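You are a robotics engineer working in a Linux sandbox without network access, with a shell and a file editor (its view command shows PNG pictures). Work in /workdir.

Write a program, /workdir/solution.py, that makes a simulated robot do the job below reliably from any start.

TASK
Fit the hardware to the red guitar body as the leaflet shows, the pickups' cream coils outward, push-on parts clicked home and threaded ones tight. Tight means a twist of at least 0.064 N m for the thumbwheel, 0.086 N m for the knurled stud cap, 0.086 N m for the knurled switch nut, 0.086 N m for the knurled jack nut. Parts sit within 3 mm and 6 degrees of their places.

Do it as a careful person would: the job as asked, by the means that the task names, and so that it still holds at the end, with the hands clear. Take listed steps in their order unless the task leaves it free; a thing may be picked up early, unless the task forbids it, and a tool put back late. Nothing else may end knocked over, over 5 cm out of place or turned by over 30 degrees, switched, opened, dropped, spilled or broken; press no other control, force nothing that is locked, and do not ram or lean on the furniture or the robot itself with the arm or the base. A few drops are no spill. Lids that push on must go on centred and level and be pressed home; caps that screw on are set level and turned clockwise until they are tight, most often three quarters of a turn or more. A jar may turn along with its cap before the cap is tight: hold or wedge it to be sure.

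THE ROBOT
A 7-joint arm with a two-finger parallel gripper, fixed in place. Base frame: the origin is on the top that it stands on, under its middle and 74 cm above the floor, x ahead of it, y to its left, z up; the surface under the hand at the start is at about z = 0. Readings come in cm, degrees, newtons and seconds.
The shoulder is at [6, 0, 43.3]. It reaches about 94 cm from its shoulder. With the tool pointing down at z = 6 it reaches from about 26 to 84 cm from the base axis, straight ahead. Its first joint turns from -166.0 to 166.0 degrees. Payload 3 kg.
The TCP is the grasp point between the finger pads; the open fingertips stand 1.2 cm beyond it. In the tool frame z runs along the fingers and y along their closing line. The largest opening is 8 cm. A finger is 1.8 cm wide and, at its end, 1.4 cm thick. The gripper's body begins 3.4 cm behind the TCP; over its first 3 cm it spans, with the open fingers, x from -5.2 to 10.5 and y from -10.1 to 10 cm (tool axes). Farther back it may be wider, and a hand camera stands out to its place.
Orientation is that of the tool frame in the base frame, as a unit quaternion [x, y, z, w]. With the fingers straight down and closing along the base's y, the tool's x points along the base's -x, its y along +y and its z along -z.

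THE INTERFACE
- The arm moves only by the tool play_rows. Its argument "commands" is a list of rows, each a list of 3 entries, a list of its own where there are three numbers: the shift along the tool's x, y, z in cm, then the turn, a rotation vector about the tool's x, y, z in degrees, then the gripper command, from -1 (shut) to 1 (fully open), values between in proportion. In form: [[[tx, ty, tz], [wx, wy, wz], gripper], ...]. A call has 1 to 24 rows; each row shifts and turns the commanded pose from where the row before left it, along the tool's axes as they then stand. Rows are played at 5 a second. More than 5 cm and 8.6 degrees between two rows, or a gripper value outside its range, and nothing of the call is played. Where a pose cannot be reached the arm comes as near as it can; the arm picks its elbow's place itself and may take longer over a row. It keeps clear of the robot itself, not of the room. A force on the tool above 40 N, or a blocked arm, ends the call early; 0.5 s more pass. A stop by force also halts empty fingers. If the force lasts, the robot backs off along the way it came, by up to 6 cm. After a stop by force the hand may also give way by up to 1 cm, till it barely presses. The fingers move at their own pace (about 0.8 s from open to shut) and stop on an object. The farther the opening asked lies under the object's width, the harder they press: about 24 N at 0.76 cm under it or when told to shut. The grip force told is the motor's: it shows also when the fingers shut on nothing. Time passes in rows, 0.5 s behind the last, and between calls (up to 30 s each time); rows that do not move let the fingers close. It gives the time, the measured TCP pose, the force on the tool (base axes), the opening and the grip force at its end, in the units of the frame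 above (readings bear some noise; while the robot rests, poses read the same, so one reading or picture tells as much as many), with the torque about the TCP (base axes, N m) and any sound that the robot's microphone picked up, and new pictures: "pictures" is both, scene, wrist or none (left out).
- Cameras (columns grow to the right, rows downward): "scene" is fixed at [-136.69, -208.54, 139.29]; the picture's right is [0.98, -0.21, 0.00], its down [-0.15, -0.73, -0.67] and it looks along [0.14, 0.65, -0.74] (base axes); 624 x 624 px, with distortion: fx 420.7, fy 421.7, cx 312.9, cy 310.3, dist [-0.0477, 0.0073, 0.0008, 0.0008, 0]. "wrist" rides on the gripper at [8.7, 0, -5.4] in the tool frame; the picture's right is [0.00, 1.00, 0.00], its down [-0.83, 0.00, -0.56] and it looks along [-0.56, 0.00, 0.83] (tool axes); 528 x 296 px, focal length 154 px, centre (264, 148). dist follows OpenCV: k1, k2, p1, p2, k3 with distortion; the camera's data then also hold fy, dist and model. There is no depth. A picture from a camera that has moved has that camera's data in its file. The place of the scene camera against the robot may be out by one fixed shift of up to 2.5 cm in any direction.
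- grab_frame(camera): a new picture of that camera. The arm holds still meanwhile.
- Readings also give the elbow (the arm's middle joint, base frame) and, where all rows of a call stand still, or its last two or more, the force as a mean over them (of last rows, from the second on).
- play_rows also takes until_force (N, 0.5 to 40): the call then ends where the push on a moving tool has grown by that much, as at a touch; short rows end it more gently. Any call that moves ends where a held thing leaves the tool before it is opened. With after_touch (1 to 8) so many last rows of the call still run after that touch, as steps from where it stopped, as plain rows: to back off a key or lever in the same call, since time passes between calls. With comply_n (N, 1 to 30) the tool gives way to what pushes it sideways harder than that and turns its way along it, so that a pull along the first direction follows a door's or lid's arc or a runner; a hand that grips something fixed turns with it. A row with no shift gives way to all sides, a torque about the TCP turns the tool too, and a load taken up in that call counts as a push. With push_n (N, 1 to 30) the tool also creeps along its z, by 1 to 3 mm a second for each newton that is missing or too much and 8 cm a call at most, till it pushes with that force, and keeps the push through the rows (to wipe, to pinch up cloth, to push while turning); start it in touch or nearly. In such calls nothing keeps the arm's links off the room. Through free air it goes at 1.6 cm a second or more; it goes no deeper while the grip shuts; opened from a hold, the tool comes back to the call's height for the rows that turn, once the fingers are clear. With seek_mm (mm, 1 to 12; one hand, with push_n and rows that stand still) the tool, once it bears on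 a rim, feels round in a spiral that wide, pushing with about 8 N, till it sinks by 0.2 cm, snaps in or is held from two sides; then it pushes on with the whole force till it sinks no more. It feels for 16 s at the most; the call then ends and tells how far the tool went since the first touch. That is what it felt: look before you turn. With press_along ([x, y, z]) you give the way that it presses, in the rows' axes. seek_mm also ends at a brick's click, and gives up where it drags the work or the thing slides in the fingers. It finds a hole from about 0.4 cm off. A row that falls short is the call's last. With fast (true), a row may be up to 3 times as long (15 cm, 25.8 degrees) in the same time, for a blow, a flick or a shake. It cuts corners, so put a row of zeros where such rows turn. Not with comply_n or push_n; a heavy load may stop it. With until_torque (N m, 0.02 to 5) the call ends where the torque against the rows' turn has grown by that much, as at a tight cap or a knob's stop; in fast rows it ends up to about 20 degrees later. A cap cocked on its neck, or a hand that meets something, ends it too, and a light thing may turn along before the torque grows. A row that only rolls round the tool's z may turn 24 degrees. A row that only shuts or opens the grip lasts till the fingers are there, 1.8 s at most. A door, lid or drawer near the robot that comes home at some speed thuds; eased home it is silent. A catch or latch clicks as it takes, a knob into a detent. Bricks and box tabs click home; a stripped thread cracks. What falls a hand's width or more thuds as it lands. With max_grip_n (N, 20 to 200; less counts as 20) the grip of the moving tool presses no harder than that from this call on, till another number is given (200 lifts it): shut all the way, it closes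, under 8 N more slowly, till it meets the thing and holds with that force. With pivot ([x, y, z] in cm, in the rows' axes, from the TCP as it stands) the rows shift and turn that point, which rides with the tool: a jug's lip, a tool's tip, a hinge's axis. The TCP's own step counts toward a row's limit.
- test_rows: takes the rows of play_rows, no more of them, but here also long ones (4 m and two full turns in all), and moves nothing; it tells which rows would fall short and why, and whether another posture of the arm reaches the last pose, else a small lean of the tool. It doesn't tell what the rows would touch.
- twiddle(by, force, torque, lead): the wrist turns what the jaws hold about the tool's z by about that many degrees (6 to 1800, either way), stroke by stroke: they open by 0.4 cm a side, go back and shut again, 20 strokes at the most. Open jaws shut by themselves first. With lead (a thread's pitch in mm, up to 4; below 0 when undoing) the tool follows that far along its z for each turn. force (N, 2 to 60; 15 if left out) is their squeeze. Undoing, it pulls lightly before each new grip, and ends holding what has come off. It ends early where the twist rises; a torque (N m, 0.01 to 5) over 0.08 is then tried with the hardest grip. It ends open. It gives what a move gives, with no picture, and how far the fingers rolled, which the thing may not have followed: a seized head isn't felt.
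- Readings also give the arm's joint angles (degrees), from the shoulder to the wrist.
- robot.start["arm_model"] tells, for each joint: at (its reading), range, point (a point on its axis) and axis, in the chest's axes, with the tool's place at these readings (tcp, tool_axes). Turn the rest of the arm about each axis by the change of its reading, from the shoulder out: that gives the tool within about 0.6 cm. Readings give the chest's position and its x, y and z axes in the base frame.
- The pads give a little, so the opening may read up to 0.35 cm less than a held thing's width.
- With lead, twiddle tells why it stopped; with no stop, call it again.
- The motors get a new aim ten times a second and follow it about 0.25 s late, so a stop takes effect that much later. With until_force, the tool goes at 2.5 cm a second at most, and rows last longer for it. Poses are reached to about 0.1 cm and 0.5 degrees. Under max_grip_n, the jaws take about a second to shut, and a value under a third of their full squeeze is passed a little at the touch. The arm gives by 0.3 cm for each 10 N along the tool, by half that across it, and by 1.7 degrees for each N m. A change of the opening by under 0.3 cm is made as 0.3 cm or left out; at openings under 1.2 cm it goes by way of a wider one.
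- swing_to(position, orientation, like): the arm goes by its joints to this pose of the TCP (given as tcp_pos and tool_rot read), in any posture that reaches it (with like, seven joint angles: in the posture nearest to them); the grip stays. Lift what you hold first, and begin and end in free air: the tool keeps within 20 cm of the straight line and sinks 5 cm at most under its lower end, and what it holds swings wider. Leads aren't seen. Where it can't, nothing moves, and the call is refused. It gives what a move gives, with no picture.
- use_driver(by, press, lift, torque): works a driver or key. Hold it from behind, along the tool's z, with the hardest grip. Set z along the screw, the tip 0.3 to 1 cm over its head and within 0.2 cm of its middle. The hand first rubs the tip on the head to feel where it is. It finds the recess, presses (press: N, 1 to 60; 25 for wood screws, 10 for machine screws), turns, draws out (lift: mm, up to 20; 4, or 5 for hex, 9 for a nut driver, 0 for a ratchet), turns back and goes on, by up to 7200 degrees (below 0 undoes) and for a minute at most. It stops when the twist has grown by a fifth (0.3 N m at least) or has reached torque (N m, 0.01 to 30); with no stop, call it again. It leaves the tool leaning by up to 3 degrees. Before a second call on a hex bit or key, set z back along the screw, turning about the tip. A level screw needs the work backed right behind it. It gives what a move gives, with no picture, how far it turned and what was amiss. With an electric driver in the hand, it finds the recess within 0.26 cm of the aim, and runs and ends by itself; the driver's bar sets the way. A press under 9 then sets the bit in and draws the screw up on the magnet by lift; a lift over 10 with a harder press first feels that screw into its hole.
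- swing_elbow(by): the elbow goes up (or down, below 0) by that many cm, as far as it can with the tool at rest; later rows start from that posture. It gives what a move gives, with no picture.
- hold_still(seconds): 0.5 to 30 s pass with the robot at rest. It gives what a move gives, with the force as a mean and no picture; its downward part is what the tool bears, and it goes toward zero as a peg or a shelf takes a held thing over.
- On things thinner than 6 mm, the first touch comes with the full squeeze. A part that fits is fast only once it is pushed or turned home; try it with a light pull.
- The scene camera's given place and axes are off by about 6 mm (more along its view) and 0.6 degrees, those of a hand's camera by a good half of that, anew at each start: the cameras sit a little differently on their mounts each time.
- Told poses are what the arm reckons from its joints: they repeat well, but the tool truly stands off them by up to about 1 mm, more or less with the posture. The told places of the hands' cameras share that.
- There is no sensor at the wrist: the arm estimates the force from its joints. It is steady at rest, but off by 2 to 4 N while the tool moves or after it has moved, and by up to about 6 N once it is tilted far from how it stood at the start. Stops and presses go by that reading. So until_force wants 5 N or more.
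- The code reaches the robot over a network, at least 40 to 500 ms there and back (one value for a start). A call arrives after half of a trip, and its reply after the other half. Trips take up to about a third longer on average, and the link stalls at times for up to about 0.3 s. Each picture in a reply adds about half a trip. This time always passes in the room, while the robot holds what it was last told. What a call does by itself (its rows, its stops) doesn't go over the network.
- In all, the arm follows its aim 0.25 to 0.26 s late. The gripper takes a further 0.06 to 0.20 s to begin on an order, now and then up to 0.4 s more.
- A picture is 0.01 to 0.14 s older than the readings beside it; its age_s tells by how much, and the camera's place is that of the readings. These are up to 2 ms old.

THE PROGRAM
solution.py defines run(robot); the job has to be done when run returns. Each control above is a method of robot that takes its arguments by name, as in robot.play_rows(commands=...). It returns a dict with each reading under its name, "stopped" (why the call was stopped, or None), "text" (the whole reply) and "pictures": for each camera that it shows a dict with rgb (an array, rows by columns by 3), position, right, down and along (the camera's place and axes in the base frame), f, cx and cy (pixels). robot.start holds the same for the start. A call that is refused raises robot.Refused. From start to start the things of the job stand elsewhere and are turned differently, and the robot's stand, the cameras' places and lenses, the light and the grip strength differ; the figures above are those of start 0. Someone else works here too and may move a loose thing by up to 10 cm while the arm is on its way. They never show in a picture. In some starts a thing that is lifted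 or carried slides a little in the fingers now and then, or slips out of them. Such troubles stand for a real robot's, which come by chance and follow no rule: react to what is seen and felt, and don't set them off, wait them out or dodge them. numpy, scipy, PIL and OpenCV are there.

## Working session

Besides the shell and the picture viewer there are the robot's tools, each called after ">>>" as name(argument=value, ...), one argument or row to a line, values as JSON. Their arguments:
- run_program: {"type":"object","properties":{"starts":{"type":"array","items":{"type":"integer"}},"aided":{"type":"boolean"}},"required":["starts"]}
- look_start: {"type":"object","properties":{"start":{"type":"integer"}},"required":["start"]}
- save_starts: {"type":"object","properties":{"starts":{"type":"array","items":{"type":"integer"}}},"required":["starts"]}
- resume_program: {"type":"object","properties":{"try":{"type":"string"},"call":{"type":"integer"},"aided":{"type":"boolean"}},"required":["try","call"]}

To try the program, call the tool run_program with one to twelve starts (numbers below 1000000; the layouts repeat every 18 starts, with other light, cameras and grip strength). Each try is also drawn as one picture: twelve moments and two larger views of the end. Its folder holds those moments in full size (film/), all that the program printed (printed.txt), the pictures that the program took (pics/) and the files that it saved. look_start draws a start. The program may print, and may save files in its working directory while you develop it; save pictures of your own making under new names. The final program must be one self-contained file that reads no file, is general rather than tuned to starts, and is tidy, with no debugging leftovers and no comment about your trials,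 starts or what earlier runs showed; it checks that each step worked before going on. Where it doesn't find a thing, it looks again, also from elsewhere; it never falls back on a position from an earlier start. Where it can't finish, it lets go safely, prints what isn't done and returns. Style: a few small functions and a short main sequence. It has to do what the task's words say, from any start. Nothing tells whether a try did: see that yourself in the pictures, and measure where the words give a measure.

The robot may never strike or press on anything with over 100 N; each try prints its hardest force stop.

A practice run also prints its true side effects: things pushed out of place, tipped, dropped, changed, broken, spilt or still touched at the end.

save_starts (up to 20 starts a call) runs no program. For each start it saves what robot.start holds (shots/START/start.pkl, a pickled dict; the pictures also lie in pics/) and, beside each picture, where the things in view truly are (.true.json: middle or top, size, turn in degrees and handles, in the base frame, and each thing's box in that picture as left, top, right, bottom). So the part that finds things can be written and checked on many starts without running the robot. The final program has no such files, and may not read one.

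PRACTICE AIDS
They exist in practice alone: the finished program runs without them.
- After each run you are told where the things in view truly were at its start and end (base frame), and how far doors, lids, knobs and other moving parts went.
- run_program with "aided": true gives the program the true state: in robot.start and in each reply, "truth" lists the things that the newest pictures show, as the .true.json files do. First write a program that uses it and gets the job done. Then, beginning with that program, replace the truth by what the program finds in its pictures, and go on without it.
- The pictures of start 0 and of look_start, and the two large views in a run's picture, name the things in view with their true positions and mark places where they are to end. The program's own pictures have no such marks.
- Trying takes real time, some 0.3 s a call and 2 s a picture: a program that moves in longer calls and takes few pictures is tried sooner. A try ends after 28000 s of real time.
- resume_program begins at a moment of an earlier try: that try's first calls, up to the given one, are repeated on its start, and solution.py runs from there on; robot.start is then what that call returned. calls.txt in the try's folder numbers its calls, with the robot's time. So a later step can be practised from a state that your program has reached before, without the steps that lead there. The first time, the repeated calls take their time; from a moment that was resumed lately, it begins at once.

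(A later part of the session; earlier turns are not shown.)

```bash
cd /workdir/dev; wc -l src/*; cat src/p1_geometry.py src/p2_models.py
```

```text
   71 src/dev_hooks.py
  147 src/p1_geometry.py
  156 src/p2_models.py
  219 src/p3_vision.py
  145 src/p4_scene.py
  174 src/p5_arm.py
  203 src/p6_planner.py
  349 src/p7_job.py
 1464 total
"""Fits the hardware to the red guitar body, in the order of the leaflet.

Lengths are in cm and angles in degrees. A pose is a 4x4 matrix, in the base frame unless said otherwise.
"""
from collections import namedtuple
from copy import deepcopy
from dataclasses import dataclass, field
from functools import lru_cache
from itertools import product

import cv2
import numpy as np
from scipy.interpolate import CubicSpline
from scipy.ndimage import gaussian_filter1d
from scipy.optimize import linear_sum_assignment
from scipy.spatial import cKDTree
from scipy.spatial.transform import Rotation

inv, norm = np.linalg.inv, np.linalg.norm


class Trouble(Exception):
    """Something did not go as it should; the step may be tried again."""


# ---------------------------------------------------------------- geometry

X, Y, Z = range(3)


def turn(axis, degrees):
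    """Turn about one axis; an array of angles gives an array of poses."""
    angle = np.radians(degrees)
    pose = np.tile(np.eye(4), np.shape(angle) + (1, 1))
    i, j = (axis + 1) % 3, (axis + 2) % 3
    pose[..., i, i] = pose[..., j, j] = np.cos(angle)
    pose[..., j, i], pose[..., i, j] = np.sin(angle), -np.sin(angle)
    return pose


def at(x=0.0, y=0.0, z=0.0, yaw=0.0):
    pose = turn(Z, yaw)
    pose[:3, 3] = x, y, z
    return pose


def motion(values):
    """Pose of a shift (three numbers) and a rotation vector (three more)."""
    pose = at(*values[:3])
    pose[:3, :3] = Rotation.from_rotvec(values[3:6], degrees=True).as_matrix()
    return pose


def rotation_vector(pose):
    return Rotation.from_matrix(pose[:3, :3]).as_rotvec(degrees=True)


def apply(pose, points):
    return np.asarray(points) @ pose[:3, :3].T + pose[:3, 3]


def unit(vectors):
    return vectors / norm(vectors, axis=-1, keepdims=True)


def wrap(degrees, period=360):
    return (degrees + period / 2) % period - period / 2


def heading(vector):
    return np.degrees(np.arctan2(vector[1], vector[0]))


def lattice(*axes):
    return np.stack(np.meshgrid(*axes, indexing="ij"), -1)


def raised(xy, z):
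    return np.concatenate([xy, np.broadcast_to(z, xy.shape[:-1])[..., None]], -1)


def flat(pose):
    """The pose on the table that lies under this one."""
    return at(*pose[:2, 3], 0, heading(pose[:2, 0]))


def between(start, goal, step, degrees=8):
    """Poses on the straight way from one pose to another, at most `step` and `degrees` apart."""
    shift, twist = goal[:3, 3] - start[:3, 3], rotation_vector(inv(start) @ goal)
    shares = np.linspace(0, 1, 2 + int(max(norm(shift) / step, norm(twist) / degrees)))
    return np.array([at(*shift * share) @ start @ motion([0, 0, 0, *twist * share]) for share in shares])


def pointing_down(pitch=0.0):
    """Fingers down and closing along y, the camera looking along +x; a negative pitch raises the camera."""
    return turn(Y, 180 - pitch)


class Block(namedtuple("Block", "x y half_x half_y radius bottom top colour")):
    """An upright prism with rounded corners. One without a colour is a hole in those before it."""

    def outside(self, xy):
        """Signed distance from the rim, seen from above."""
        excess = np.abs(xy - (self.x, self.y)) - (self.half_x - self.radius, self.half_y - self.radius)
        return norm(np.maximum(excess, 0), axis=-1) + np.minimum(excess.max(-1), 0) - self.radius

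    def rim(self):
        """Points along the rim, anticlockwise."""
        angles = np.radians(np.arange(3, 366, 6))
        outward = np.c_[np.cos(angles), np.sin(angles)]
        corners = np.sign(outward) * (self.half_x - self.radius, self.half_y - self.radius)
        return evenly(corners + self.radius * outward + (self.x, self.y))


class Slab:
    """An upright prism with a smooth outline through the given points."""

    def __init__(self, points, bottom, top, colour):
        self.bottom, self.top, self.colour = bottom, top, colour
        knots = np.r_[0, np.cumsum(norm(np.diff(points, axis=0), axis=1) ** 0.5)]
        curve = CubicSpline(knots, points)(np.linspace(0, knots[-1], 600))
        self.outline = evenly(np.vstack([curve, curve[:1]]), 500)
        self.tree = cKDTree(self.outline)
        self.outward = unit(np.roll(self.outline, -1, 0) - np.roll(self.outline, 1, 0))[:, ::-1] * (1, -1)

    def outside(self, xy):
        distance, nearest = self.tree.query(xy)
        return distance * np.sign(((xy - self.outline[nearest]) * self.outward[nearest]).sum(-1))

    def rim(self):
        return self.outline[::2]


def evenly(loop, count=None):
    """Evenly spaced points along a line that ends where it began."""
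    length = np.r_[0, np.cumsum(norm(np.diff(loop, axis=0), axis=1))]
    places = np.linspace(0, length[-1], count or int(np.clip(length[-1] / 0.15, 12, 90)), endpoint=False)
    return np.stack([np.interp(places, length, column) for column in loop.T], 1)


def disc(radius, bottom, top, colour, x=0.0, y=0.0):
    return Block(x, y, radius, radius, radius, bottom, top, colour)


def hole(radius, top, x=0.0, y=0.0):
    return disc(radius, top, top, None, x, y)


# ---------------------------------------------------------------- the things

TABLE, RED, WOOD, BRASS, ORANGE, CREAM, CHROME, BLACK = range(8)
LIGHT, PALE = 8, 9  # all but TABLE and BLACK; BRASS, CREAM or CHROME
TINTS = np.array([  # log brightness, red over green and green over blue, each relative to the table
    (0, 0, 0), (-.18, .68, .06), (.03, .29, .40), (.1, .27, .76), (-.04, .53, .58), (.56, .1, .26),
    (.6, .03, .05), (-.68, .04, .05)])
BOARD_TOP, PEG_TOP, BODY_TOP = 0.8, 1.7, 4.2
FINGERTIP = 1.2

# The tool's pose in the frame of the part. With `aside`, the hand stands off to one side and the jaws sweep the part in.
Grip = namedtuple("Grip", "pose width cost aside", defaults=[0.0])


@dataclass(eq=False)
class Kind:
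    """A thing as it lies at rest: the origin is under its middle."""
    name: str
    blocks: list
    period: int = 360                  # it looks the same after this turn
    grips: list = field(default_factory=list)
    pegged: bool = False               # it waits on the pegs of a board
    drop: float = 0.0                  # it may be let go this far over its seat
    rest: float = 0.0                  # how far over its seat it stands before it is pushed or turned home
    turns: int = 0                     # length of its thread
    torque: float = 0.0                # twist that counts as tight, N m
    twist_at: float = 0.0              # height of the TCP over its seat for the last turns
    click: float = 0.0                 # push that clicks it home, N
    span: float = 0.0                  # opening at which the fingertips press on it
    upend: np.ndarray = field(default_factory=lambda: np.eye(4))  # its frame, seen from its seat
    hull: np.ndarray = None            # points that span its silhouette, if it has no flat face on top

    def __post_init__(self):
        self.solids = [block for block in self.blocks if block.colour is not None]
        self.points = np.vstack([raised(block.rim()[::2], z) for block in self.solids for z in (block.bottom, block.top)])
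        self.radius, self.height = norm(self.points[:, :2], axis=1).max(), self.points[:, 2].max()


@dataclass(eq=False)
class Thing:
    kind: Kind
    pose: np.ndarray


def grips(width, sole, x=0.0, y=0.0, yaw=0.0, pitches=(0,), cost=0.0):
    """Ways to pinch a part at (x, y), with the lowest edge of the fingers `sole` over its foot."""
    ways = []
    for pitch in pitches:
        tool = pointing_down(pitch) @ at(-.6 * np.clip(pitch / 45, -1, 1), 0, -.8)
        lowest = apply(tool, [(-.9, 0, FINGERTIP), (.9, 0, FINGERTIP)])[:, 2].min()
        ways.append(Grip(at(x, y, sole - lowest, yaw) @ tool, width, cost + abs(pitch) / 10))
    return ways


@lru_cache(None)
def rough_grips(kind):
    """Further ways to get hold of a part in an awkward place, good only for moving it; the easiest first."""
    ways = []
    for yaw in np.arange(0, 360, 7.5 if kind.radius < 2 else 90):
        long, width, _ = np.ptp(apply(at(yaw=-yaw), kind.points), axis=0)
        room = min(3.6 - width / 2, 2.8)
        for along, aside in product((0, -1, 1), (0, -.5, .5, -1, 1)):
            x, y = at(yaw=yaw)[:2, 0] * along * np.clip(long / 2 - 1.3, .5, 4)
            ways += [way._replace(aside=aside * room) for way in
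                     grips(width, min(kind.height / 10, .15), x, y, yaw, (0, 25, -25, -45, -52),
                           cost=2 * abs(along) + abs(aside * room) + 2 * (kind is TIP) * width) if room > 0]
    return sorted(ways, key=lambda way: way.cost)


def lying(profile, lean):
    """Pose and surface points of a turned shape, given as (height, radius) pairs, that lies on its side."""
    length, radius = np.max(profile, axis=0)
    pose = at(z=radius * 0.92) @ turn(Y, 90 - lean) @ at(z=-length / 2)
    spins = turn(Z, np.arange(0, 360, 15))
    return pose, apply(pose, np.vstack([spins[:, :3, :3] @ (r, 0, z) for z, r in profile]))


LEANS = (0, -15, 15, -30, -45)


def on_peg(width, below):
    """Grips that reach below a part while it is on its peg, and grips for when it lies flat."""
    return grips(width, -below, pitches=(0, 15)) + grips(width, .03, pitches=(0, 15), cost=2)


WHEEL = Kind("thumbwheel", [disc(.88, 0, .4, BRASS), hole(.25, .4)], 15, on_peg(1.75, .5),
             pegged=True, rest=.4, turns=6, torque=.064, twist_at=1.05)
TAILPIECE = Kind("tailpiece", [Block(0, 0, 5, .85, .85, 0, .8, CHROME), hole(.35, .8, -4.1), hole(.35, .8, 4.1),
                               Block(0, 0, 3, .8, .1, .8, 1.4, CHROME)], 180, grips(1.7, .15, pitches=LEANS))
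CAP = Kind("stud cap", [disc(.8, 0, 1.05, CHROME), disc(.68, 1.05, 1.25, CHROME)], 15,
           grips(1.55, .4) + grips(1.55, .1, pitches=LEANS[1:]), rest=.33, turns=3, torque=.086, twist_at=1.95)
BRIDGE = Kind("bridge", [Block(0, 0, 4.3, .6, .6, 0, .7, PALE), hole(.24, .7, -3.7), hole(.24, .7, 3.7),
                         Block(0, 0, 3.1, .6, .1, .7, 1.0, PALE), Block(0, 0, 3.05, .22, .05, 1.0, 1.25, PALE)],
              180, grips(1.2, .15, pitches=LEANS))
PICKUP = Kind("pickup", [Block(-.95, 0, .95, 3.45, .95, 0, 2.3, BLACK), Block(.95, 0, .95, 3.45, .95, 0, 2.3, CREAM)]
              + [disc(.27, 2.3, 2.3, CHROME, -.95, y) for y in np.arange(-2.5, 3)], 360,
              [way for yaw in range(0, 360, 90) for way in grips(3.8 if yaw % 180 else 6.9, 1.4, yaw=yaw, pitches=LEANS[:3])],
              drop=.6)
RING = Kind("pickup ring", [Block(0, 0, 2.3, 4.45, .4, 0, .7, CREAM), Block(0, 0, 1.93, 3.5, .1, .7, .7, None)], 180,
            grips(.9, .3, y=-3.98) + grips(.9, .3, y=3.98), pegged=True, drop=.75, rest=.05, click=20, span=7.2)
DISC = Kind("switch disc", [disc(1.7, 0, .2, CREAM), hole(.62, .2)], 15, on_peg(3.35, .2), pegged=True, drop=.3)
SWITCH_NUT = Kind("switch nut", [disc(.98, 0, .6, BRASS), hole(.6, .6)], 15, on_peg(1.95, .3),
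                  pegged=True, rest=.52, turns=6, torque=.086, twist_at=1.38)
JACK_PLATE = Kind("jack plate", [Block(0, 0, 1.8, 1.8, .5, 0, .2, BLACK), hole(.5, .2)], 90, on_peg(3.6, .2),
                  pegged=True, drop=.3)
JACK_NUT = Kind("jack nut", [disc(.83, 0, .6, CHROME), hole(.5, .6)], 15, on_peg(1.7, .3),
                pegged=True, rest=.52, turns=6, torque=.086, twist_at=1.38)
CONTROL_PLATE = Kind("control plate", [Block(0, 0, 7.9, 1.7, 1.7, 0, .2, CHROME)]
                     + [hole(.48, .2, x) for x in (-6, -2, 2, 6)], 180,
                     [way for x in (0, -4, 4, -6, 6) for way in grips(3.4, -.2, x, cost=abs(x) / 4)
                      + grips(3.4, .03, x, cost=3 + abs(x) / 4)], pegged=True, drop=.8)
CREAM_KNOB, BLACK_KNOB = (
    Kind(name, [disc(1.2, 0, 1.2, colour), disc(1.1, 1.2, 1.4, colour), disc(.7, 1.4, 1.4, BRASS)], 15,
         grips(2.4, .7) + grips(2.4, .45, pitches=LEANS[1:]), rest=.7, click=14)
    for name, colour in (("cream knob", CREAM), ("black knob", BLACK)))
TIP_AT_REST, TIP_HULL = lying([(0, .37), (1.15, .5), (1.7, .27)], 5)
TIP = Kind("switch tip", [Block(0, 0, .85, .48, .4, 0, .95, ORANGE)], 360,
           [Grip(at(.3, 0, .52) @ pointing_down(-50) @ at(.6, 0, -.9), 1.0, 0)],
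           rest=.55, click=14, upend=inv(TIP_AT_REST), hull=TIP_HULL)

POSTS, STUDS = [(-5.91, 3.7), (-5.91, -3.7)], [(-10.51, 4.1), (-10.51, -4.1)]
SWITCH, JACK, CAVITIES = (15.09, 9.95), (-16.7, 6.6), (-1.53, 8.69)
CONTROLS = at(-8.72, -10.84, BODY_TOP, 8)
SHAFTS = [tuple(apply(CONTROLS, (x, 0, 0))[:2]) for x in (-6, -2, 2, 6)]
OUTLINE = [
    (19.0, 2.9), (17.9, 3.7), (16.9, 5.5), (17.73, 7.35), (20.48, 8.96), (21.52, 10.95), (20.16, 12.55), (16.25, 13.64),
    (11.04, 12.58), (6.38, 11.06), (1.75, 11.78), (-3.2, 14.66), (-9.1, 16.24), (-14.51, 15.21), (-18.44, 11.92),
    (-20.73, 6.88), (-21.41, .07), (-20.44, -6.79), (-18.15, -11.87), (-14.37, -15.13), (-9.42, -16.26), (-3.53, -14.91),
    (.65, -12.15), (4.86, -10.69), (9.48, -11.71), (13.57, -12.65), (17.19, -11.63), (18.18, -10.36), (17.62, -8.67),
    (15.69, -7.67), (14.41, -6.09), (15.28, -4.18), (17.7, -3.68), (19.1, -2.9)]
BODY = Kind("guitar body", [Slab(OUTLINE, 0, BODY_TOP, RED)]
            + [Block(x, 0, 2, 3.55, .3, BODY_TOP, BODY_TOP, None) for x in CAVITIES]
            + [Block(16.3, 0, 4, 2.75, .4, BODY_TOP, BODY_TOP, None)])
FITTINGS = Kind("fittings of the body", [disc(.45, BODY_TOP, 6.2, CHROME, *xy) for xy in POSTS + STUDS]
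                + [disc(.45, BODY_TOP, 5.4, BRASS, *xy) for xy in SHAFTS]
                + [disc(.6, BODY_TOP, 6.35, CHROME, *SWITCH), disc(.5, BODY_TOP, 5.05, CHROME, *JACK)]
                + [disc(.8, 1.4, 2.8, CHROME, *xy) for xy in ((-22, 0), (22.1, 10.8))])
BOARD = Kind("parts board", [Block(0, 0, 8, 8.5, .05, 0, BOARD_TOP, LIGHT)], 180)
LEAFLET_FOOT = Kind("leaflet", [Block(0, 0, 21, 7, .1, 0, 0, LIGHT)], 180)
LEAFLET = Kind("leaflet", [Block(0, 8.8 + z * .29, 22.5, 11.2 - z * .29, .1, z - 2, z, LIGHT) for z in range(2, 30, 2)],
               hull=np.array([(x, z * .577, z) for x in (-21, 21) for z in (0, 26.4)]))
STAND = Kind("robot stand", [disc(11, 0, 7, BLACK), Block(-2.42, 4.3, 17.08, 17.4, .1, 7, 10, BLACK),
                             Block(6, 0, 10.4, 9.6, 9.6, 10, 30, BLACK)])

SEARCH_ORDER = ([CONTROL_PLATE], [RING], [PICKUP], [TAILPIECE, BRIDGE], [DISC], [JACK_PLATE],
                [CREAM_KNOB, BLACK_KNOB, WHEEL, SWITCH_NUT, TIP, CAP, JACK_NUT])
STEPS = (  # what the leaflet shows: each part with its seat in the frame of the body
    [(WHEEL, at(*xy, 4.7)) for xy in POSTS] + [(TAILPIECE, at(STUDS[0][0], 0, 4.6, 90))]
    + [(CAP, at(*xy, 5.4)) for xy in STUDS] + [(BRIDGE, at(POSTS[0][0], 0, 5.1, 90))]
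    + [(PICKUP, at(CAVITIES[0], 0, 2.9, 180)), (PICKUP, at(CAVITIES[1], 0, 2.9))]
    + [(RING, at(x, 0, BODY_TOP)) for x in CAVITIES]
    + [(DISC, at(*SWITCH, BODY_TOP)), (SWITCH_NUT, at(*SWITCH, 4.4)), (TIP, at(*SWITCH, 5.45))]
    + [(JACK_PLATE, at(*JACK, BODY_TOP)), (JACK_NUT, at(*JACK, 4.4)), (CONTROL_PLATE, CONTROLS)]
    + [(kind, at(*xy, 4.6)) for kind, xy in zip((CREAM_KNOB, BLACK_KNOB) * 2, SHAFTS)])
```

```bash
cd /workdir/dev; cat src/p3_vision.py src/p4_scene.py
```

```text
# ---------------------------------------------------------------- seeing

class View:
    """A picture of the hand's camera. `mount` corrects the place and the axes that the camera is told to have."""

    def __init__(self, picture, tool, opening):
        self.rgb, self.tool = picture["rgb"].astype(np.float32), tool
        self.focal, self.centre = picture["f"], np.array([picture["cx"], picture["cy"]]) - 0.5
        self.told = at(*picture["position"])
        self.told[:3, :3] = Rotation.from_matrix(np.c_[picture["right"], picture["down"], picture["along"]]).as_matrix()
        self.mount, self.colours = np.zeros(6), None
        self.free = np.zeros(self.rgb.shape[:2], np.float32)
        self.free[2:int(0.89 * len(self.free)), 2:-2] = 1
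        for side, (near, far) in product((-1, 1), (((1.15, 1.6), (-.9, 1.9)), ((-.9, 1.9), (-3.4, 4.2)))):
            self.hide(apply(tool, [(x, side * (opening / 2 + y), z) for x in (-1.15, 1.15) for z, thick in (near, far)
                                   for y in (max(-.12, thick - 2.5), thick)]))
        for block in STAND.blocks:
            self.hide(Kind("", [block]).points)

    @property
    def camera(self):
        return self.told @ motion(self.mount)

    def pixels(self, points, camera=None):
        local = apply(inv(self.camera if camera is None else camera), points)
        return local[..., :2] / np.maximum(local[..., 2:], 0.05) * self.focal + self.centre

    def hide(self, points):
        """Leave out the part of the picture that the hull of these points covers."""
        points = points[apply(inv(self.camera), points)[:, 2] > 0.5]
        if len(points) > 2:
            cv2.fillConvexPoly(self.free, cv2.convexHull(self.pixels(points).round().astype(np.int32)), 0)

    def classify(self, grey):
        """Tell for each pixel how likely each colour is, given the table's colour."""
        tint = tints(self.rgb, grey)
        bare = (np.abs(tint) < (.45, .08, .1)).all(-1) & (self.free > 0)
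        if bare.mean() > 0.1:
            tint[..., 0] -= np.median(tint[bare, 0])
        tint[..., 1:] = cv2.GaussianBlur(tint[..., 1:], (0, 0), 0.6)
        fits = np.stack([1 / (1 + (((tint - mean) / (.22, .08, .12)) ** 2).sum(-1) / 6) ** 4 for mean in TINTS])
        fits /= fits.sum(0)
        self.colours = np.float32([*fits, 1 - fits[TABLE] - fits[BLACK], fits[BRASS] + fits[CREAM] + fits[CHROME]])


def tints(rgb, grey):
    return ((np.log(rgb + 8) - np.log(grey + 8)) @ np.array([(1 / 3, 1, 0), (1 / 3, -1, 1), (1 / 3, 0, -1)])).astype(np.float32)


def table_colour(views):
    pixels = np.vstack([cv2.blur(view.rgb, (5, 5))[view.free > 0][::7] for view in views])
    level = pixels.mean(1)
    return np.median(pixels[(np.ptp(pixels, axis=1) < 0.25 * level) & (level > 30) & (level < 125)], axis=0)


def sample(image, pixels):
    shape = pixels.shape[:-1]
    pixels = pixels.reshape(-1, shape[-1], 2).astype(np.float32)
    return cv2.remap(image, pixels, None, cv2.INTER_LINEAR).reshape(shape + image.shape[2:])


def blend(views, points, colours):
    """How likely the colours are at these points, and how well the points are seen; near, steep views count most."""
    total, weights = np.zeros((len(colours),) + points.shape[:-1]), np.zeros(points.shape[:-1])
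    for view in views:
        pixels, rays = view.pixels(points), view.camera[:3, 3] - points
        weight = sample(view.free, pixels) * (30 * rays[..., 2] / (rays ** 2).sum(-1)) ** 4
        total += [weight * sample(view.colours[colour], pixels) for colour in colours]
        weights += weight
    return total / (weights + 1e-4), weights


@lru_cache(None)
def pattern(kind, step):
    """For each colour on a thing's top, points with weights: positive on that colour, negative around it."""
    rim = np.vstack([block.rim() for block in kind.blocks])
    reach = np.ceil((np.abs(rim).max(0) + 5 * step + .6) / step)
    xy = lattice(*(np.arange(-n, n + 1) * step for n in reach))
    paint, level = np.full(xy.shape[:2], -1), np.full(xy.shape[:2], kind.blocks[0].top)
    for block in kind.blocks:
        inside = block.outside(xy) < 0
        paint[inside], level[inside] = -1 if block.colour is None else block.colour, block.top
    layers = {}
    for colour in set(paint.flat) - {-1}:
        own = paint == colour
        around = ~own & (cv2.distanceTransform(np.uint8(~own), cv2.DIST_L2, 5) * step < .45 + 2 * step)
        layers[colour] = raised(xy, level)[own | around], (own / own.sum() - around / around.sum())[own | around]
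    return layers


def grain(kind):
    """Spacing at which a thing is searched for."""
    return 0.5 if np.abs(kind.blocks[0].rim()).max() > 8.2 else 0.2


def search(views, kind, xy, floor, allowed):
    """The best matches of a thing on a lattice of places with these floor heights, as (score, pose), best first."""
    step, layers = grain(kind), pattern(kind, grain(kind) / 2)
    top = np.mean([np.average(points[:, 2], weights=weights > 0) for points, weights in layers.values()])
    maps, seen = blend(views, raised(xy, floor + top), list(layers))
    seen = np.float32(seen > .01)
    maps = [np.where(seen, image, cv2.blur(image * seen, (25, 25)) / (cv2.blur(seen, (25, 25)) + 1e-3)) for image in maps]
    reach = int(max(norm(points[:, :2], axis=1).max() for points, _ in layers.values()) / step) + 2
    edges = (np.arange(-reach, reach + 2) - .5) * step
    best, yaws = np.zeros(floor.shape), np.zeros(floor.shape)
    for yaw in np.arange(0, kind.period, 15 if kind.period == 15 else np.clip(200 // reach, 3, 15)):
        score = 0
        for image, (points, weights) in zip(maps, layers.values()):
            kernel = np.histogram2d(*apply(at(yaw=yaw + .1), points)[:, :2].T + 1e-3, edges, weights=weights)[0]
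            score = score + cv2.filter2D(np.float32(image), -1, kernel, borderType=cv2.BORDER_CONSTANT) / len(layers)
        yaws[score > best], best = yaw, np.maximum(best, score)
    best *= allowed * cv2.dilate(seen, np.ones((9, 9)))
    peaks = np.argwhere((best == cv2.dilate(best, np.ones((7, 7)))) & (best > 0.1))
    return sorted(((best[i, j], at(*xy[i, j], floor[i, j], yaws[i, j])) for i, j in peaks), key=lambda hit: -hit[0])[:60]


def likeness(views, kind, pose):
    """How well the pictures show this thing at this pose: near 1 for a perfect match, near 0 for none."""
    scores = []
    for colour, (points, weights) in pattern(kind, grain(kind) / 2).items():
        (shown,), seen = blend(views, apply(pose, points), [colour])
        own, around = ((sign * weights > 0) & (seen > 1e-3) for sign in (1, -1))
        scores.append(shown[own].mean() - shown[around].mean() if own.sum() > 4 and around.sum() > 4 else 0)
    return np.mean(scores)


def outlines(kind, eye):
    """Edges of a thing seen from `eye`, all in its own frame: points, tangents, the colour inside and weights."""
    if kind.hull is not None:
        ahead = unit(kind.hull.mean(0) - eye)
        across = unit(np.cross(ahead, (.6, .8, 0)))
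        flat = unit(kind.hull - eye) @ np.c_[across, np.cross(across, ahead)]
        order = cv2.convexHull(np.float32(flat * 100), returnPoints=False).ravel()
        loop = evenly(kind.hull[np.r_[order, order[0]]], 40)
        yield loop, unit(np.roll(loop, -1, 0) - np.roll(loop, 1, 0)), kind.blocks[0].colour, np.ones(len(loop))
        return
    for block in kind.blocks:
        rim = raised(block.rim(), block.top)[::-1 if block.colour is None else 1]
        tangents = unit(np.roll(rim, -1, 0) - np.roll(rim, 1, 0))
        facing = (np.cross(tangents, (0, 0, 1)) * unit(eye - rim)).sum(1)
        weights = np.where(facing * (block.top - block.bottom) > .05, .25, 1.0)
        for other in kind.blocks:
            if other is not block and other.colour is not None and other.top > block.top:
                for z in (other.bottom, other.top):
                    sight = rim + (eye - rim) * (max(z, block.top) - block.top) / (eye[2] - block.top)
                    weights[other.outside(sight[:, :2]) < .06] = 0
            elif other is not block and other.colour is None and block.colour is not None:
                weights[other.outside(rim[:, :2]) < .3] = 0
        yield rim, tangents, kind.blocks[0].colour if block.colour is None else block.colour, weights


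def edges_in(view, kind, pose, reach):
    """Look `reach` pixels to either side of each edge of the model for the edge in the picture."""
    found, steps = [], np.arange(-reach - 2, reach + 2.01, .25)
    for points, tangents, colour, weights in outlines(kind, apply(inv(pose), view.camera[:3, 3])):
        pixels = view.pixels(apply(pose, points))
        along = unit(view.pixels(apply(pose, points + .01 * tangents)) - pixels + 1e-9)
        normals = along[:, ::-1] * (-1, 1)
        lines = pixels[:, None] + normals[:, None] * steps[:, None]
        profile = sum(sample(view.rgb, lines + k * along[:, None]) for k in (-.7, 0, .7)) / 3
        slope = norm(gaussian_filter1d(profile, 2.4, axis=1, order=1), axis=-1) * 4
        own = sample(view.colours[colour], lines)
        peak = (slope >= np.roll(slope, 1, 1)) & (slope >= np.roll(slope, -1, 1))
        merit = peak * np.sqrt(slope) * (np.maximum(np.roll(own, 5, 1) - np.roll(own, -5, 1), 0) + .05)
        best = 8 + np.argmax((merit * np.exp(-(steps / reach) ** 2))[:, 8:-8], axis=1)
        rows = np.arange(len(points))
        before, here, after = (slope[rows, best + k] for k in (-1, 0, 1))
        offsets = steps[best] + .25 * np.clip((before - after) / (2 * (before - 2 * here + after) - 1e-6), -1, 1)
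        seen = (weights > 0) & (sample(view.free, lines)[:, 4:-4].min(1) > .99)
        seen &= apply(inv(view.camera) @ pose, points)[:, 2] > 1
        strength = weights * peak[rows, best] * np.clip(here / 8, 0, 1)
        found.append(np.c_[points, pixels + normals * offsets[:, None], normals, strength, weights][seen])
    return np.vstack(found)


Fit = namedtuple("Fit", "pose mount support spread")
FLAT, HELD, MOUNT_PLAY = (1, 1, 0, 0, 0, 15), (.3, .05, .1, 0, 5, 1), (.3, .3, .3, .4, .4, .4)


def fit(views, kind, pose, freedom=FLAT, reach=6.0, frame=None, mount_freedom=(0,) * 6):
    """Move a thing's model, with the given freedom in `frame`, until its edges lie on those in the pictures."""
    freedom, frame = np.r_[freedom, mount_freedom].astype(float), pose if frame is None else frame
    freedom[5] *= kind.period > 15
    free, state, mount = np.flatnonzero(freedom), np.zeros(12), views[0].mount

    def moved(state):
        return frame @ motion(state) @ inv(frame) @ pose

    def misfit(state, edges):
        return np.concatenate([
            ((view.pixels(apply(moved(state), seen[:, :3]), view.told @ motion(mount + state[6:])) - seen[:, 3:5])
             * seen[:, 5:7]).sum(1) for view, seen in zip(views, edges)])

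    for span in np.geomspace(reach, 1.5, 4):
        edges = [edges_in(view, kind, moved(state), span) for view in views]
        strength = np.concatenate([seen[:, 7] for seen in edges])
        for _ in range(4):
            errors = misfit(state, edges)
            slopes = np.stack([(misfit(state + 1e-3 * np.eye(12)[k], edges) - errors) / 1e-3 for k in free], 1)
            weights = strength / (1 + (errors / (span / 3)) ** 2) ** 2
            stiffness = slopes.T @ (slopes * weights[:, None]) + np.diag(freedom[free] ** -2)
            state[free] -= np.linalg.solve(stiffness, slopes.T @ (weights * errors) + state[free] / freedom[free] ** 2)
        for view in views:
            view.mount = mount + state[6:]
    spread = np.zeros(12)
    spread[free] = np.sqrt(np.diag(inv(stiffness)))
    return Fit(moved(state), mount + state[6:], weights.sum() / (sum(seen[:, 8].sum() for seen in edges) + 3), spread)


def shows(view, thing):
    """Whether a view shows a thing just where it is thought to be."""
    result = fit([view], thing.kind, thing.pose, reach=4)
    return result.support + likeness([view], thing.kind, result.pose) > .6 and norm((result.pose - thing.pose)[:2, 3]) < .3


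def best_fit(views, kind, poses, **options):
    return max((fit(views, kind, pose, **options) for pose in poses), key=lambda result: result.support)


# ---------------------------------------------------------------- what lies where

def distance(things, points, steep=1.0):
    """Distance of each point from the nearest of the things, up to 4 cm; heights count `steep` times."""
    nearest, low, high = np.full(len(points), 4.0), points.min(0) - 4, points.max(0) + 4
    for thing in things:
        origin, reach = thing.pose[:3, 3], (thing.kind.radius, thing.kind.radius, thing.kind.height + 2)
        if (origin + reach < low).any() or (origin - reach > high).any():
            continue
        local = apply(inv(thing.pose), points)
        for block in thing.kind.solids:
            rise = np.maximum(block.bottom - local[:, 2], local[:, 2] - block.top) * steep
            close = rise < nearest
            if close.any():
                nearest[close] = np.minimum(nearest[close], np.maximum(block.outside(local[close, :2]), rise[close]))
    return nearest


def beside(thing, xy):
    """Distance of places from a thing's outline, seen from above."""
    local = apply(inv(thing.pose), raised(xy, 0))[..., :2]
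    return np.min([block.outside(local) for block in thing.kind.solids], axis=0)


def corners(thing):
    return apply(thing.pose, thing.kind.points)


def share_out(kinds, hits):
    """One thing for each of the kinds, each at a place of its own, from (score, thing) matches."""
    places = []
    for score, thing in sorted(hits, key=lambda hit: -hit[0]):
        rivals = next((place for first, place in places if beside(first, thing.pose[:2, 3]) < .4), None)
        if rivals is None:
            places.append((thing, rivals := {}))
        rivals.setdefault(thing.kind, (score, thing))
    scores = np.array([[place.get(kind, [0])[0] for _, place in places] for kind in kinds]).reshape(len(kinds), len(places))
    return [places[j][1][kinds[i]][1] for i, j in zip(*linear_sum_assignment(-scores)) if scores[i, j] > .15]


class Scene:
    """The places of the table, the body, the leaflet, the boards and the parts."""

    def __init__(self):
        self.table = self.body = self.leaflet = None
        self.boards, self.loose, self.pegs, self.steps_done = [], [], [], []

    def fitted(self):
        return [Thing(kind, self.body.pose @ seat @ kind.upend) for kind, seat in self.steps_done]

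    def obstacles(self, but=None):
        fixed = [Thing(STAND, at()), self.body, self.body and Thing(FITTINGS, self.body.pose), self.leaflet]
        return [thing for thing in fixed + self.boards + self.pegs + self.loose + self.fitted() if thing not in (None, but)]

    def shade(self, view):
        """Leave out of a view what the leaflet hides."""
        if self.leaflet:
            view.hide(corners(self.leaflet))
        return view

    def find_furniture(self, views):
        xy = lattice(np.arange(-45, 105, .5), np.arange(-100, 100, .5))
        level = np.zeros(xy.shape[:2])
        (bare,), _ = blend(views, raised(xy, 0), [TABLE])
        _, patches = cv2.connectedComponents(cv2.erode(np.uint8(bare > .7), np.ones((5, 5))))
        near = patches[(norm(xy, axis=-1) < 45) & (patches > 0)]
        middle, (long, wide), yaw = cv2.minAreaRect(np.float32(xy[np.isin(patches, np.flatnonzero(np.bincount(near) > 200))]))
        self.table = self.table or Thing(Kind("table", [Block(0, 0, long / 2 + 1, wide / 2 + 1, 0, -9, 0, TABLE)]), at(*middle, 0, yaw))
        inland = beside(self.table, xy) < -7
        hits = search(views, BODY, xy, level, inland)
        if not hits or hits[0][0] < .4:
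            raise Trouble("the guitar body is not in sight")
        self.body = Thing(BODY, fit(views, BODY, hits[0][1], mount_freedom=MOUNT_PLAY).pose)
        inland &= beside(self.body, xy) > 7
        for score, pose in search(views, LEAFLET_FOOT, xy, level, inland)[:1]:
            away = (pose[:2, 3] - self.body.pose[:2, 3]) @ pose[:2, 1] > 0
            feet = [pose @ at(yaw=0 if away else 180) @ at(x, -7) for x in (-4, -2, 0, 2, 4)]
            self.leaflet = Thing(LEAFLET, best_fit(views, LEAFLET, feet, reach=10).pose)
        for view in views:
            self.shade(view)
        self.boards = []
        for score, pose in search(views, BOARD, xy, level, inland):
            if score > .3 and all(beside(board, pose[:2, 3]) > 5 for board in self.boards):
                self.boards.append(Thing(BOARD, best_fit(views, BOARD, (pose, pose @ at(yaw=90))).pose))

    def floor(self, kind, xy):
        """Height at which a part of this kind would lie at these places."""
        level = np.zeros(xy.shape[:-1])
        for board in self.boards:
            level[beside(board, xy) < 0] = PEG_TOP if kind.pegged else BOARD_TOP
        level[beside(self.body, xy) < 0] = BODY_TOP
        return level

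    def find_parts(self, views, wanted):
        """Find the wanted parts: the large ones first, then the small ones, sharing their matches out between them."""
        low, high = corners(self.table)[:, :2].min(0), corners(self.table)[:, :2].max(0)
        xy = lattice(*(np.arange(max(a, -70), min(b, 90), .2) for a, b in zip(low, high)))
        allowed = (beside(self.table, xy) < -3) & self.clear(xy, [self.leaflet] * bool(self.leaflet))
        floors = {pegged: self.floor(kind, xy) for pegged, kind in ((True, WHEEL), (False, CAP))}
        self.loose = []
        for group in SEARCH_ORDER:
            kinds = [kind for kind in wanted if kind in group]
            hits = [(score + .15 * (pose[2, 3] == PEG_TOP), Thing(kind, pose)) for kind in dict.fromkeys(kinds)
                    for score, pose in search(views, kind, xy, floors[kind.pegged], allowed)
                    if all(beside(other, pose[:2, 3]) > .4 for other in self.loose)]
            self.loose += share_out(kinds, hits)
        dbg(*[f"\nfound {t.kind.name} {t.pose[:3, 3]} {likeness(views, t.kind, t.pose):.2f} {where(t.kind, t.pose)}" for t in self.loose])

    def clear(self, xy, things):
        """Which places are clear of these things and of what stands on the body."""
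        things = things + self.fitted() + [Thing(FITTINGS, self.body.pose)]
        return distance(things, raised(xy, 1).reshape(-1, 3), 0).reshape(xy.shape[:2]) > .4

    def find_again(self, view, thing):
        """Find a part in a close view, at or near the place where it was; tell whether it was found."""
        kind, reach = thing.kind, thing.kind.radius + 11
        xy = thing.pose[:2, 3] + lattice(*[np.arange(-reach, reach, .2)] * 2)
        hits = search([view], kind, xy, self.floor(kind, xy), self.clear(xy, [other for other in self.loose if other is not thing]))
        merits = []
        for pose in [pose for _, pose in hits[:3]] + [thing.pose]:
            result = fit([view], kind, pose)
            stayed = norm(result.pose[:2, 3] - thing.pose[:2, 3]) < 1
            merits.append((result.support + likeness([view], kind, result.pose) + .3 * stayed, result.pose))
            dbg("  cand", kind.name, result.pose[:3, 3], "moved", (result.pose - thing.pose)[:2, 3], "support", round(result.support, 2), "like", round(likeness([view], kind, result.pose), 2), off(kind, result.pose))
        merit, pose = max(merits, key=lambda entry: entry[0])
        dbg("again", kind.name, round(merit, 2), "moved", (pose - thing.pose)[:2, 3], off(kind, pose))
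        thing.pose = pose if merit > .8 else thing.pose
        return merit > .8

    def follow_body(self, view, seat):
        """Correct the body's pose, as it matters at one seat, from a close view; tell whether the body was there."""
        for thing in self.fitted():
            view.hide(corners(thing))
        frame, play = self.body.pose @ seat, (.5, .5, .1, .15, .15, 2)
        result = fit([view], BODY, self.body.pose, play, frame=frame)
        if result.support < .35:
            nearby = [frame @ at(x, y, 0, yaw) @ inv(frame) @ self.body.pose
                      for x, y, yaw in product((-1, 0, 1), (-1, 0, 1), range(-15, 16, 5))]
            result = fit([view], BODY, best_fit([view], BODY, nearby, frame=frame).pose, play, frame=frame)
        pose = at(*(result.pose @ seat)[:2, 3], 0, heading(result.pose[:2, 0])) @ at(*-seat[:2, 3])
        dbg("body", (pose @ seat - self.body.pose @ seat)[:2, 3], (inv(self.body.pose) @ result.pose @ seat - seat)[2, 3].round(2), rotation_vector(inv(self.body.pose) @ result.pose), "support", round(result.support, 2))
        if result.support > .3:
            self.body.pose = pose
        return result.support > .3
```

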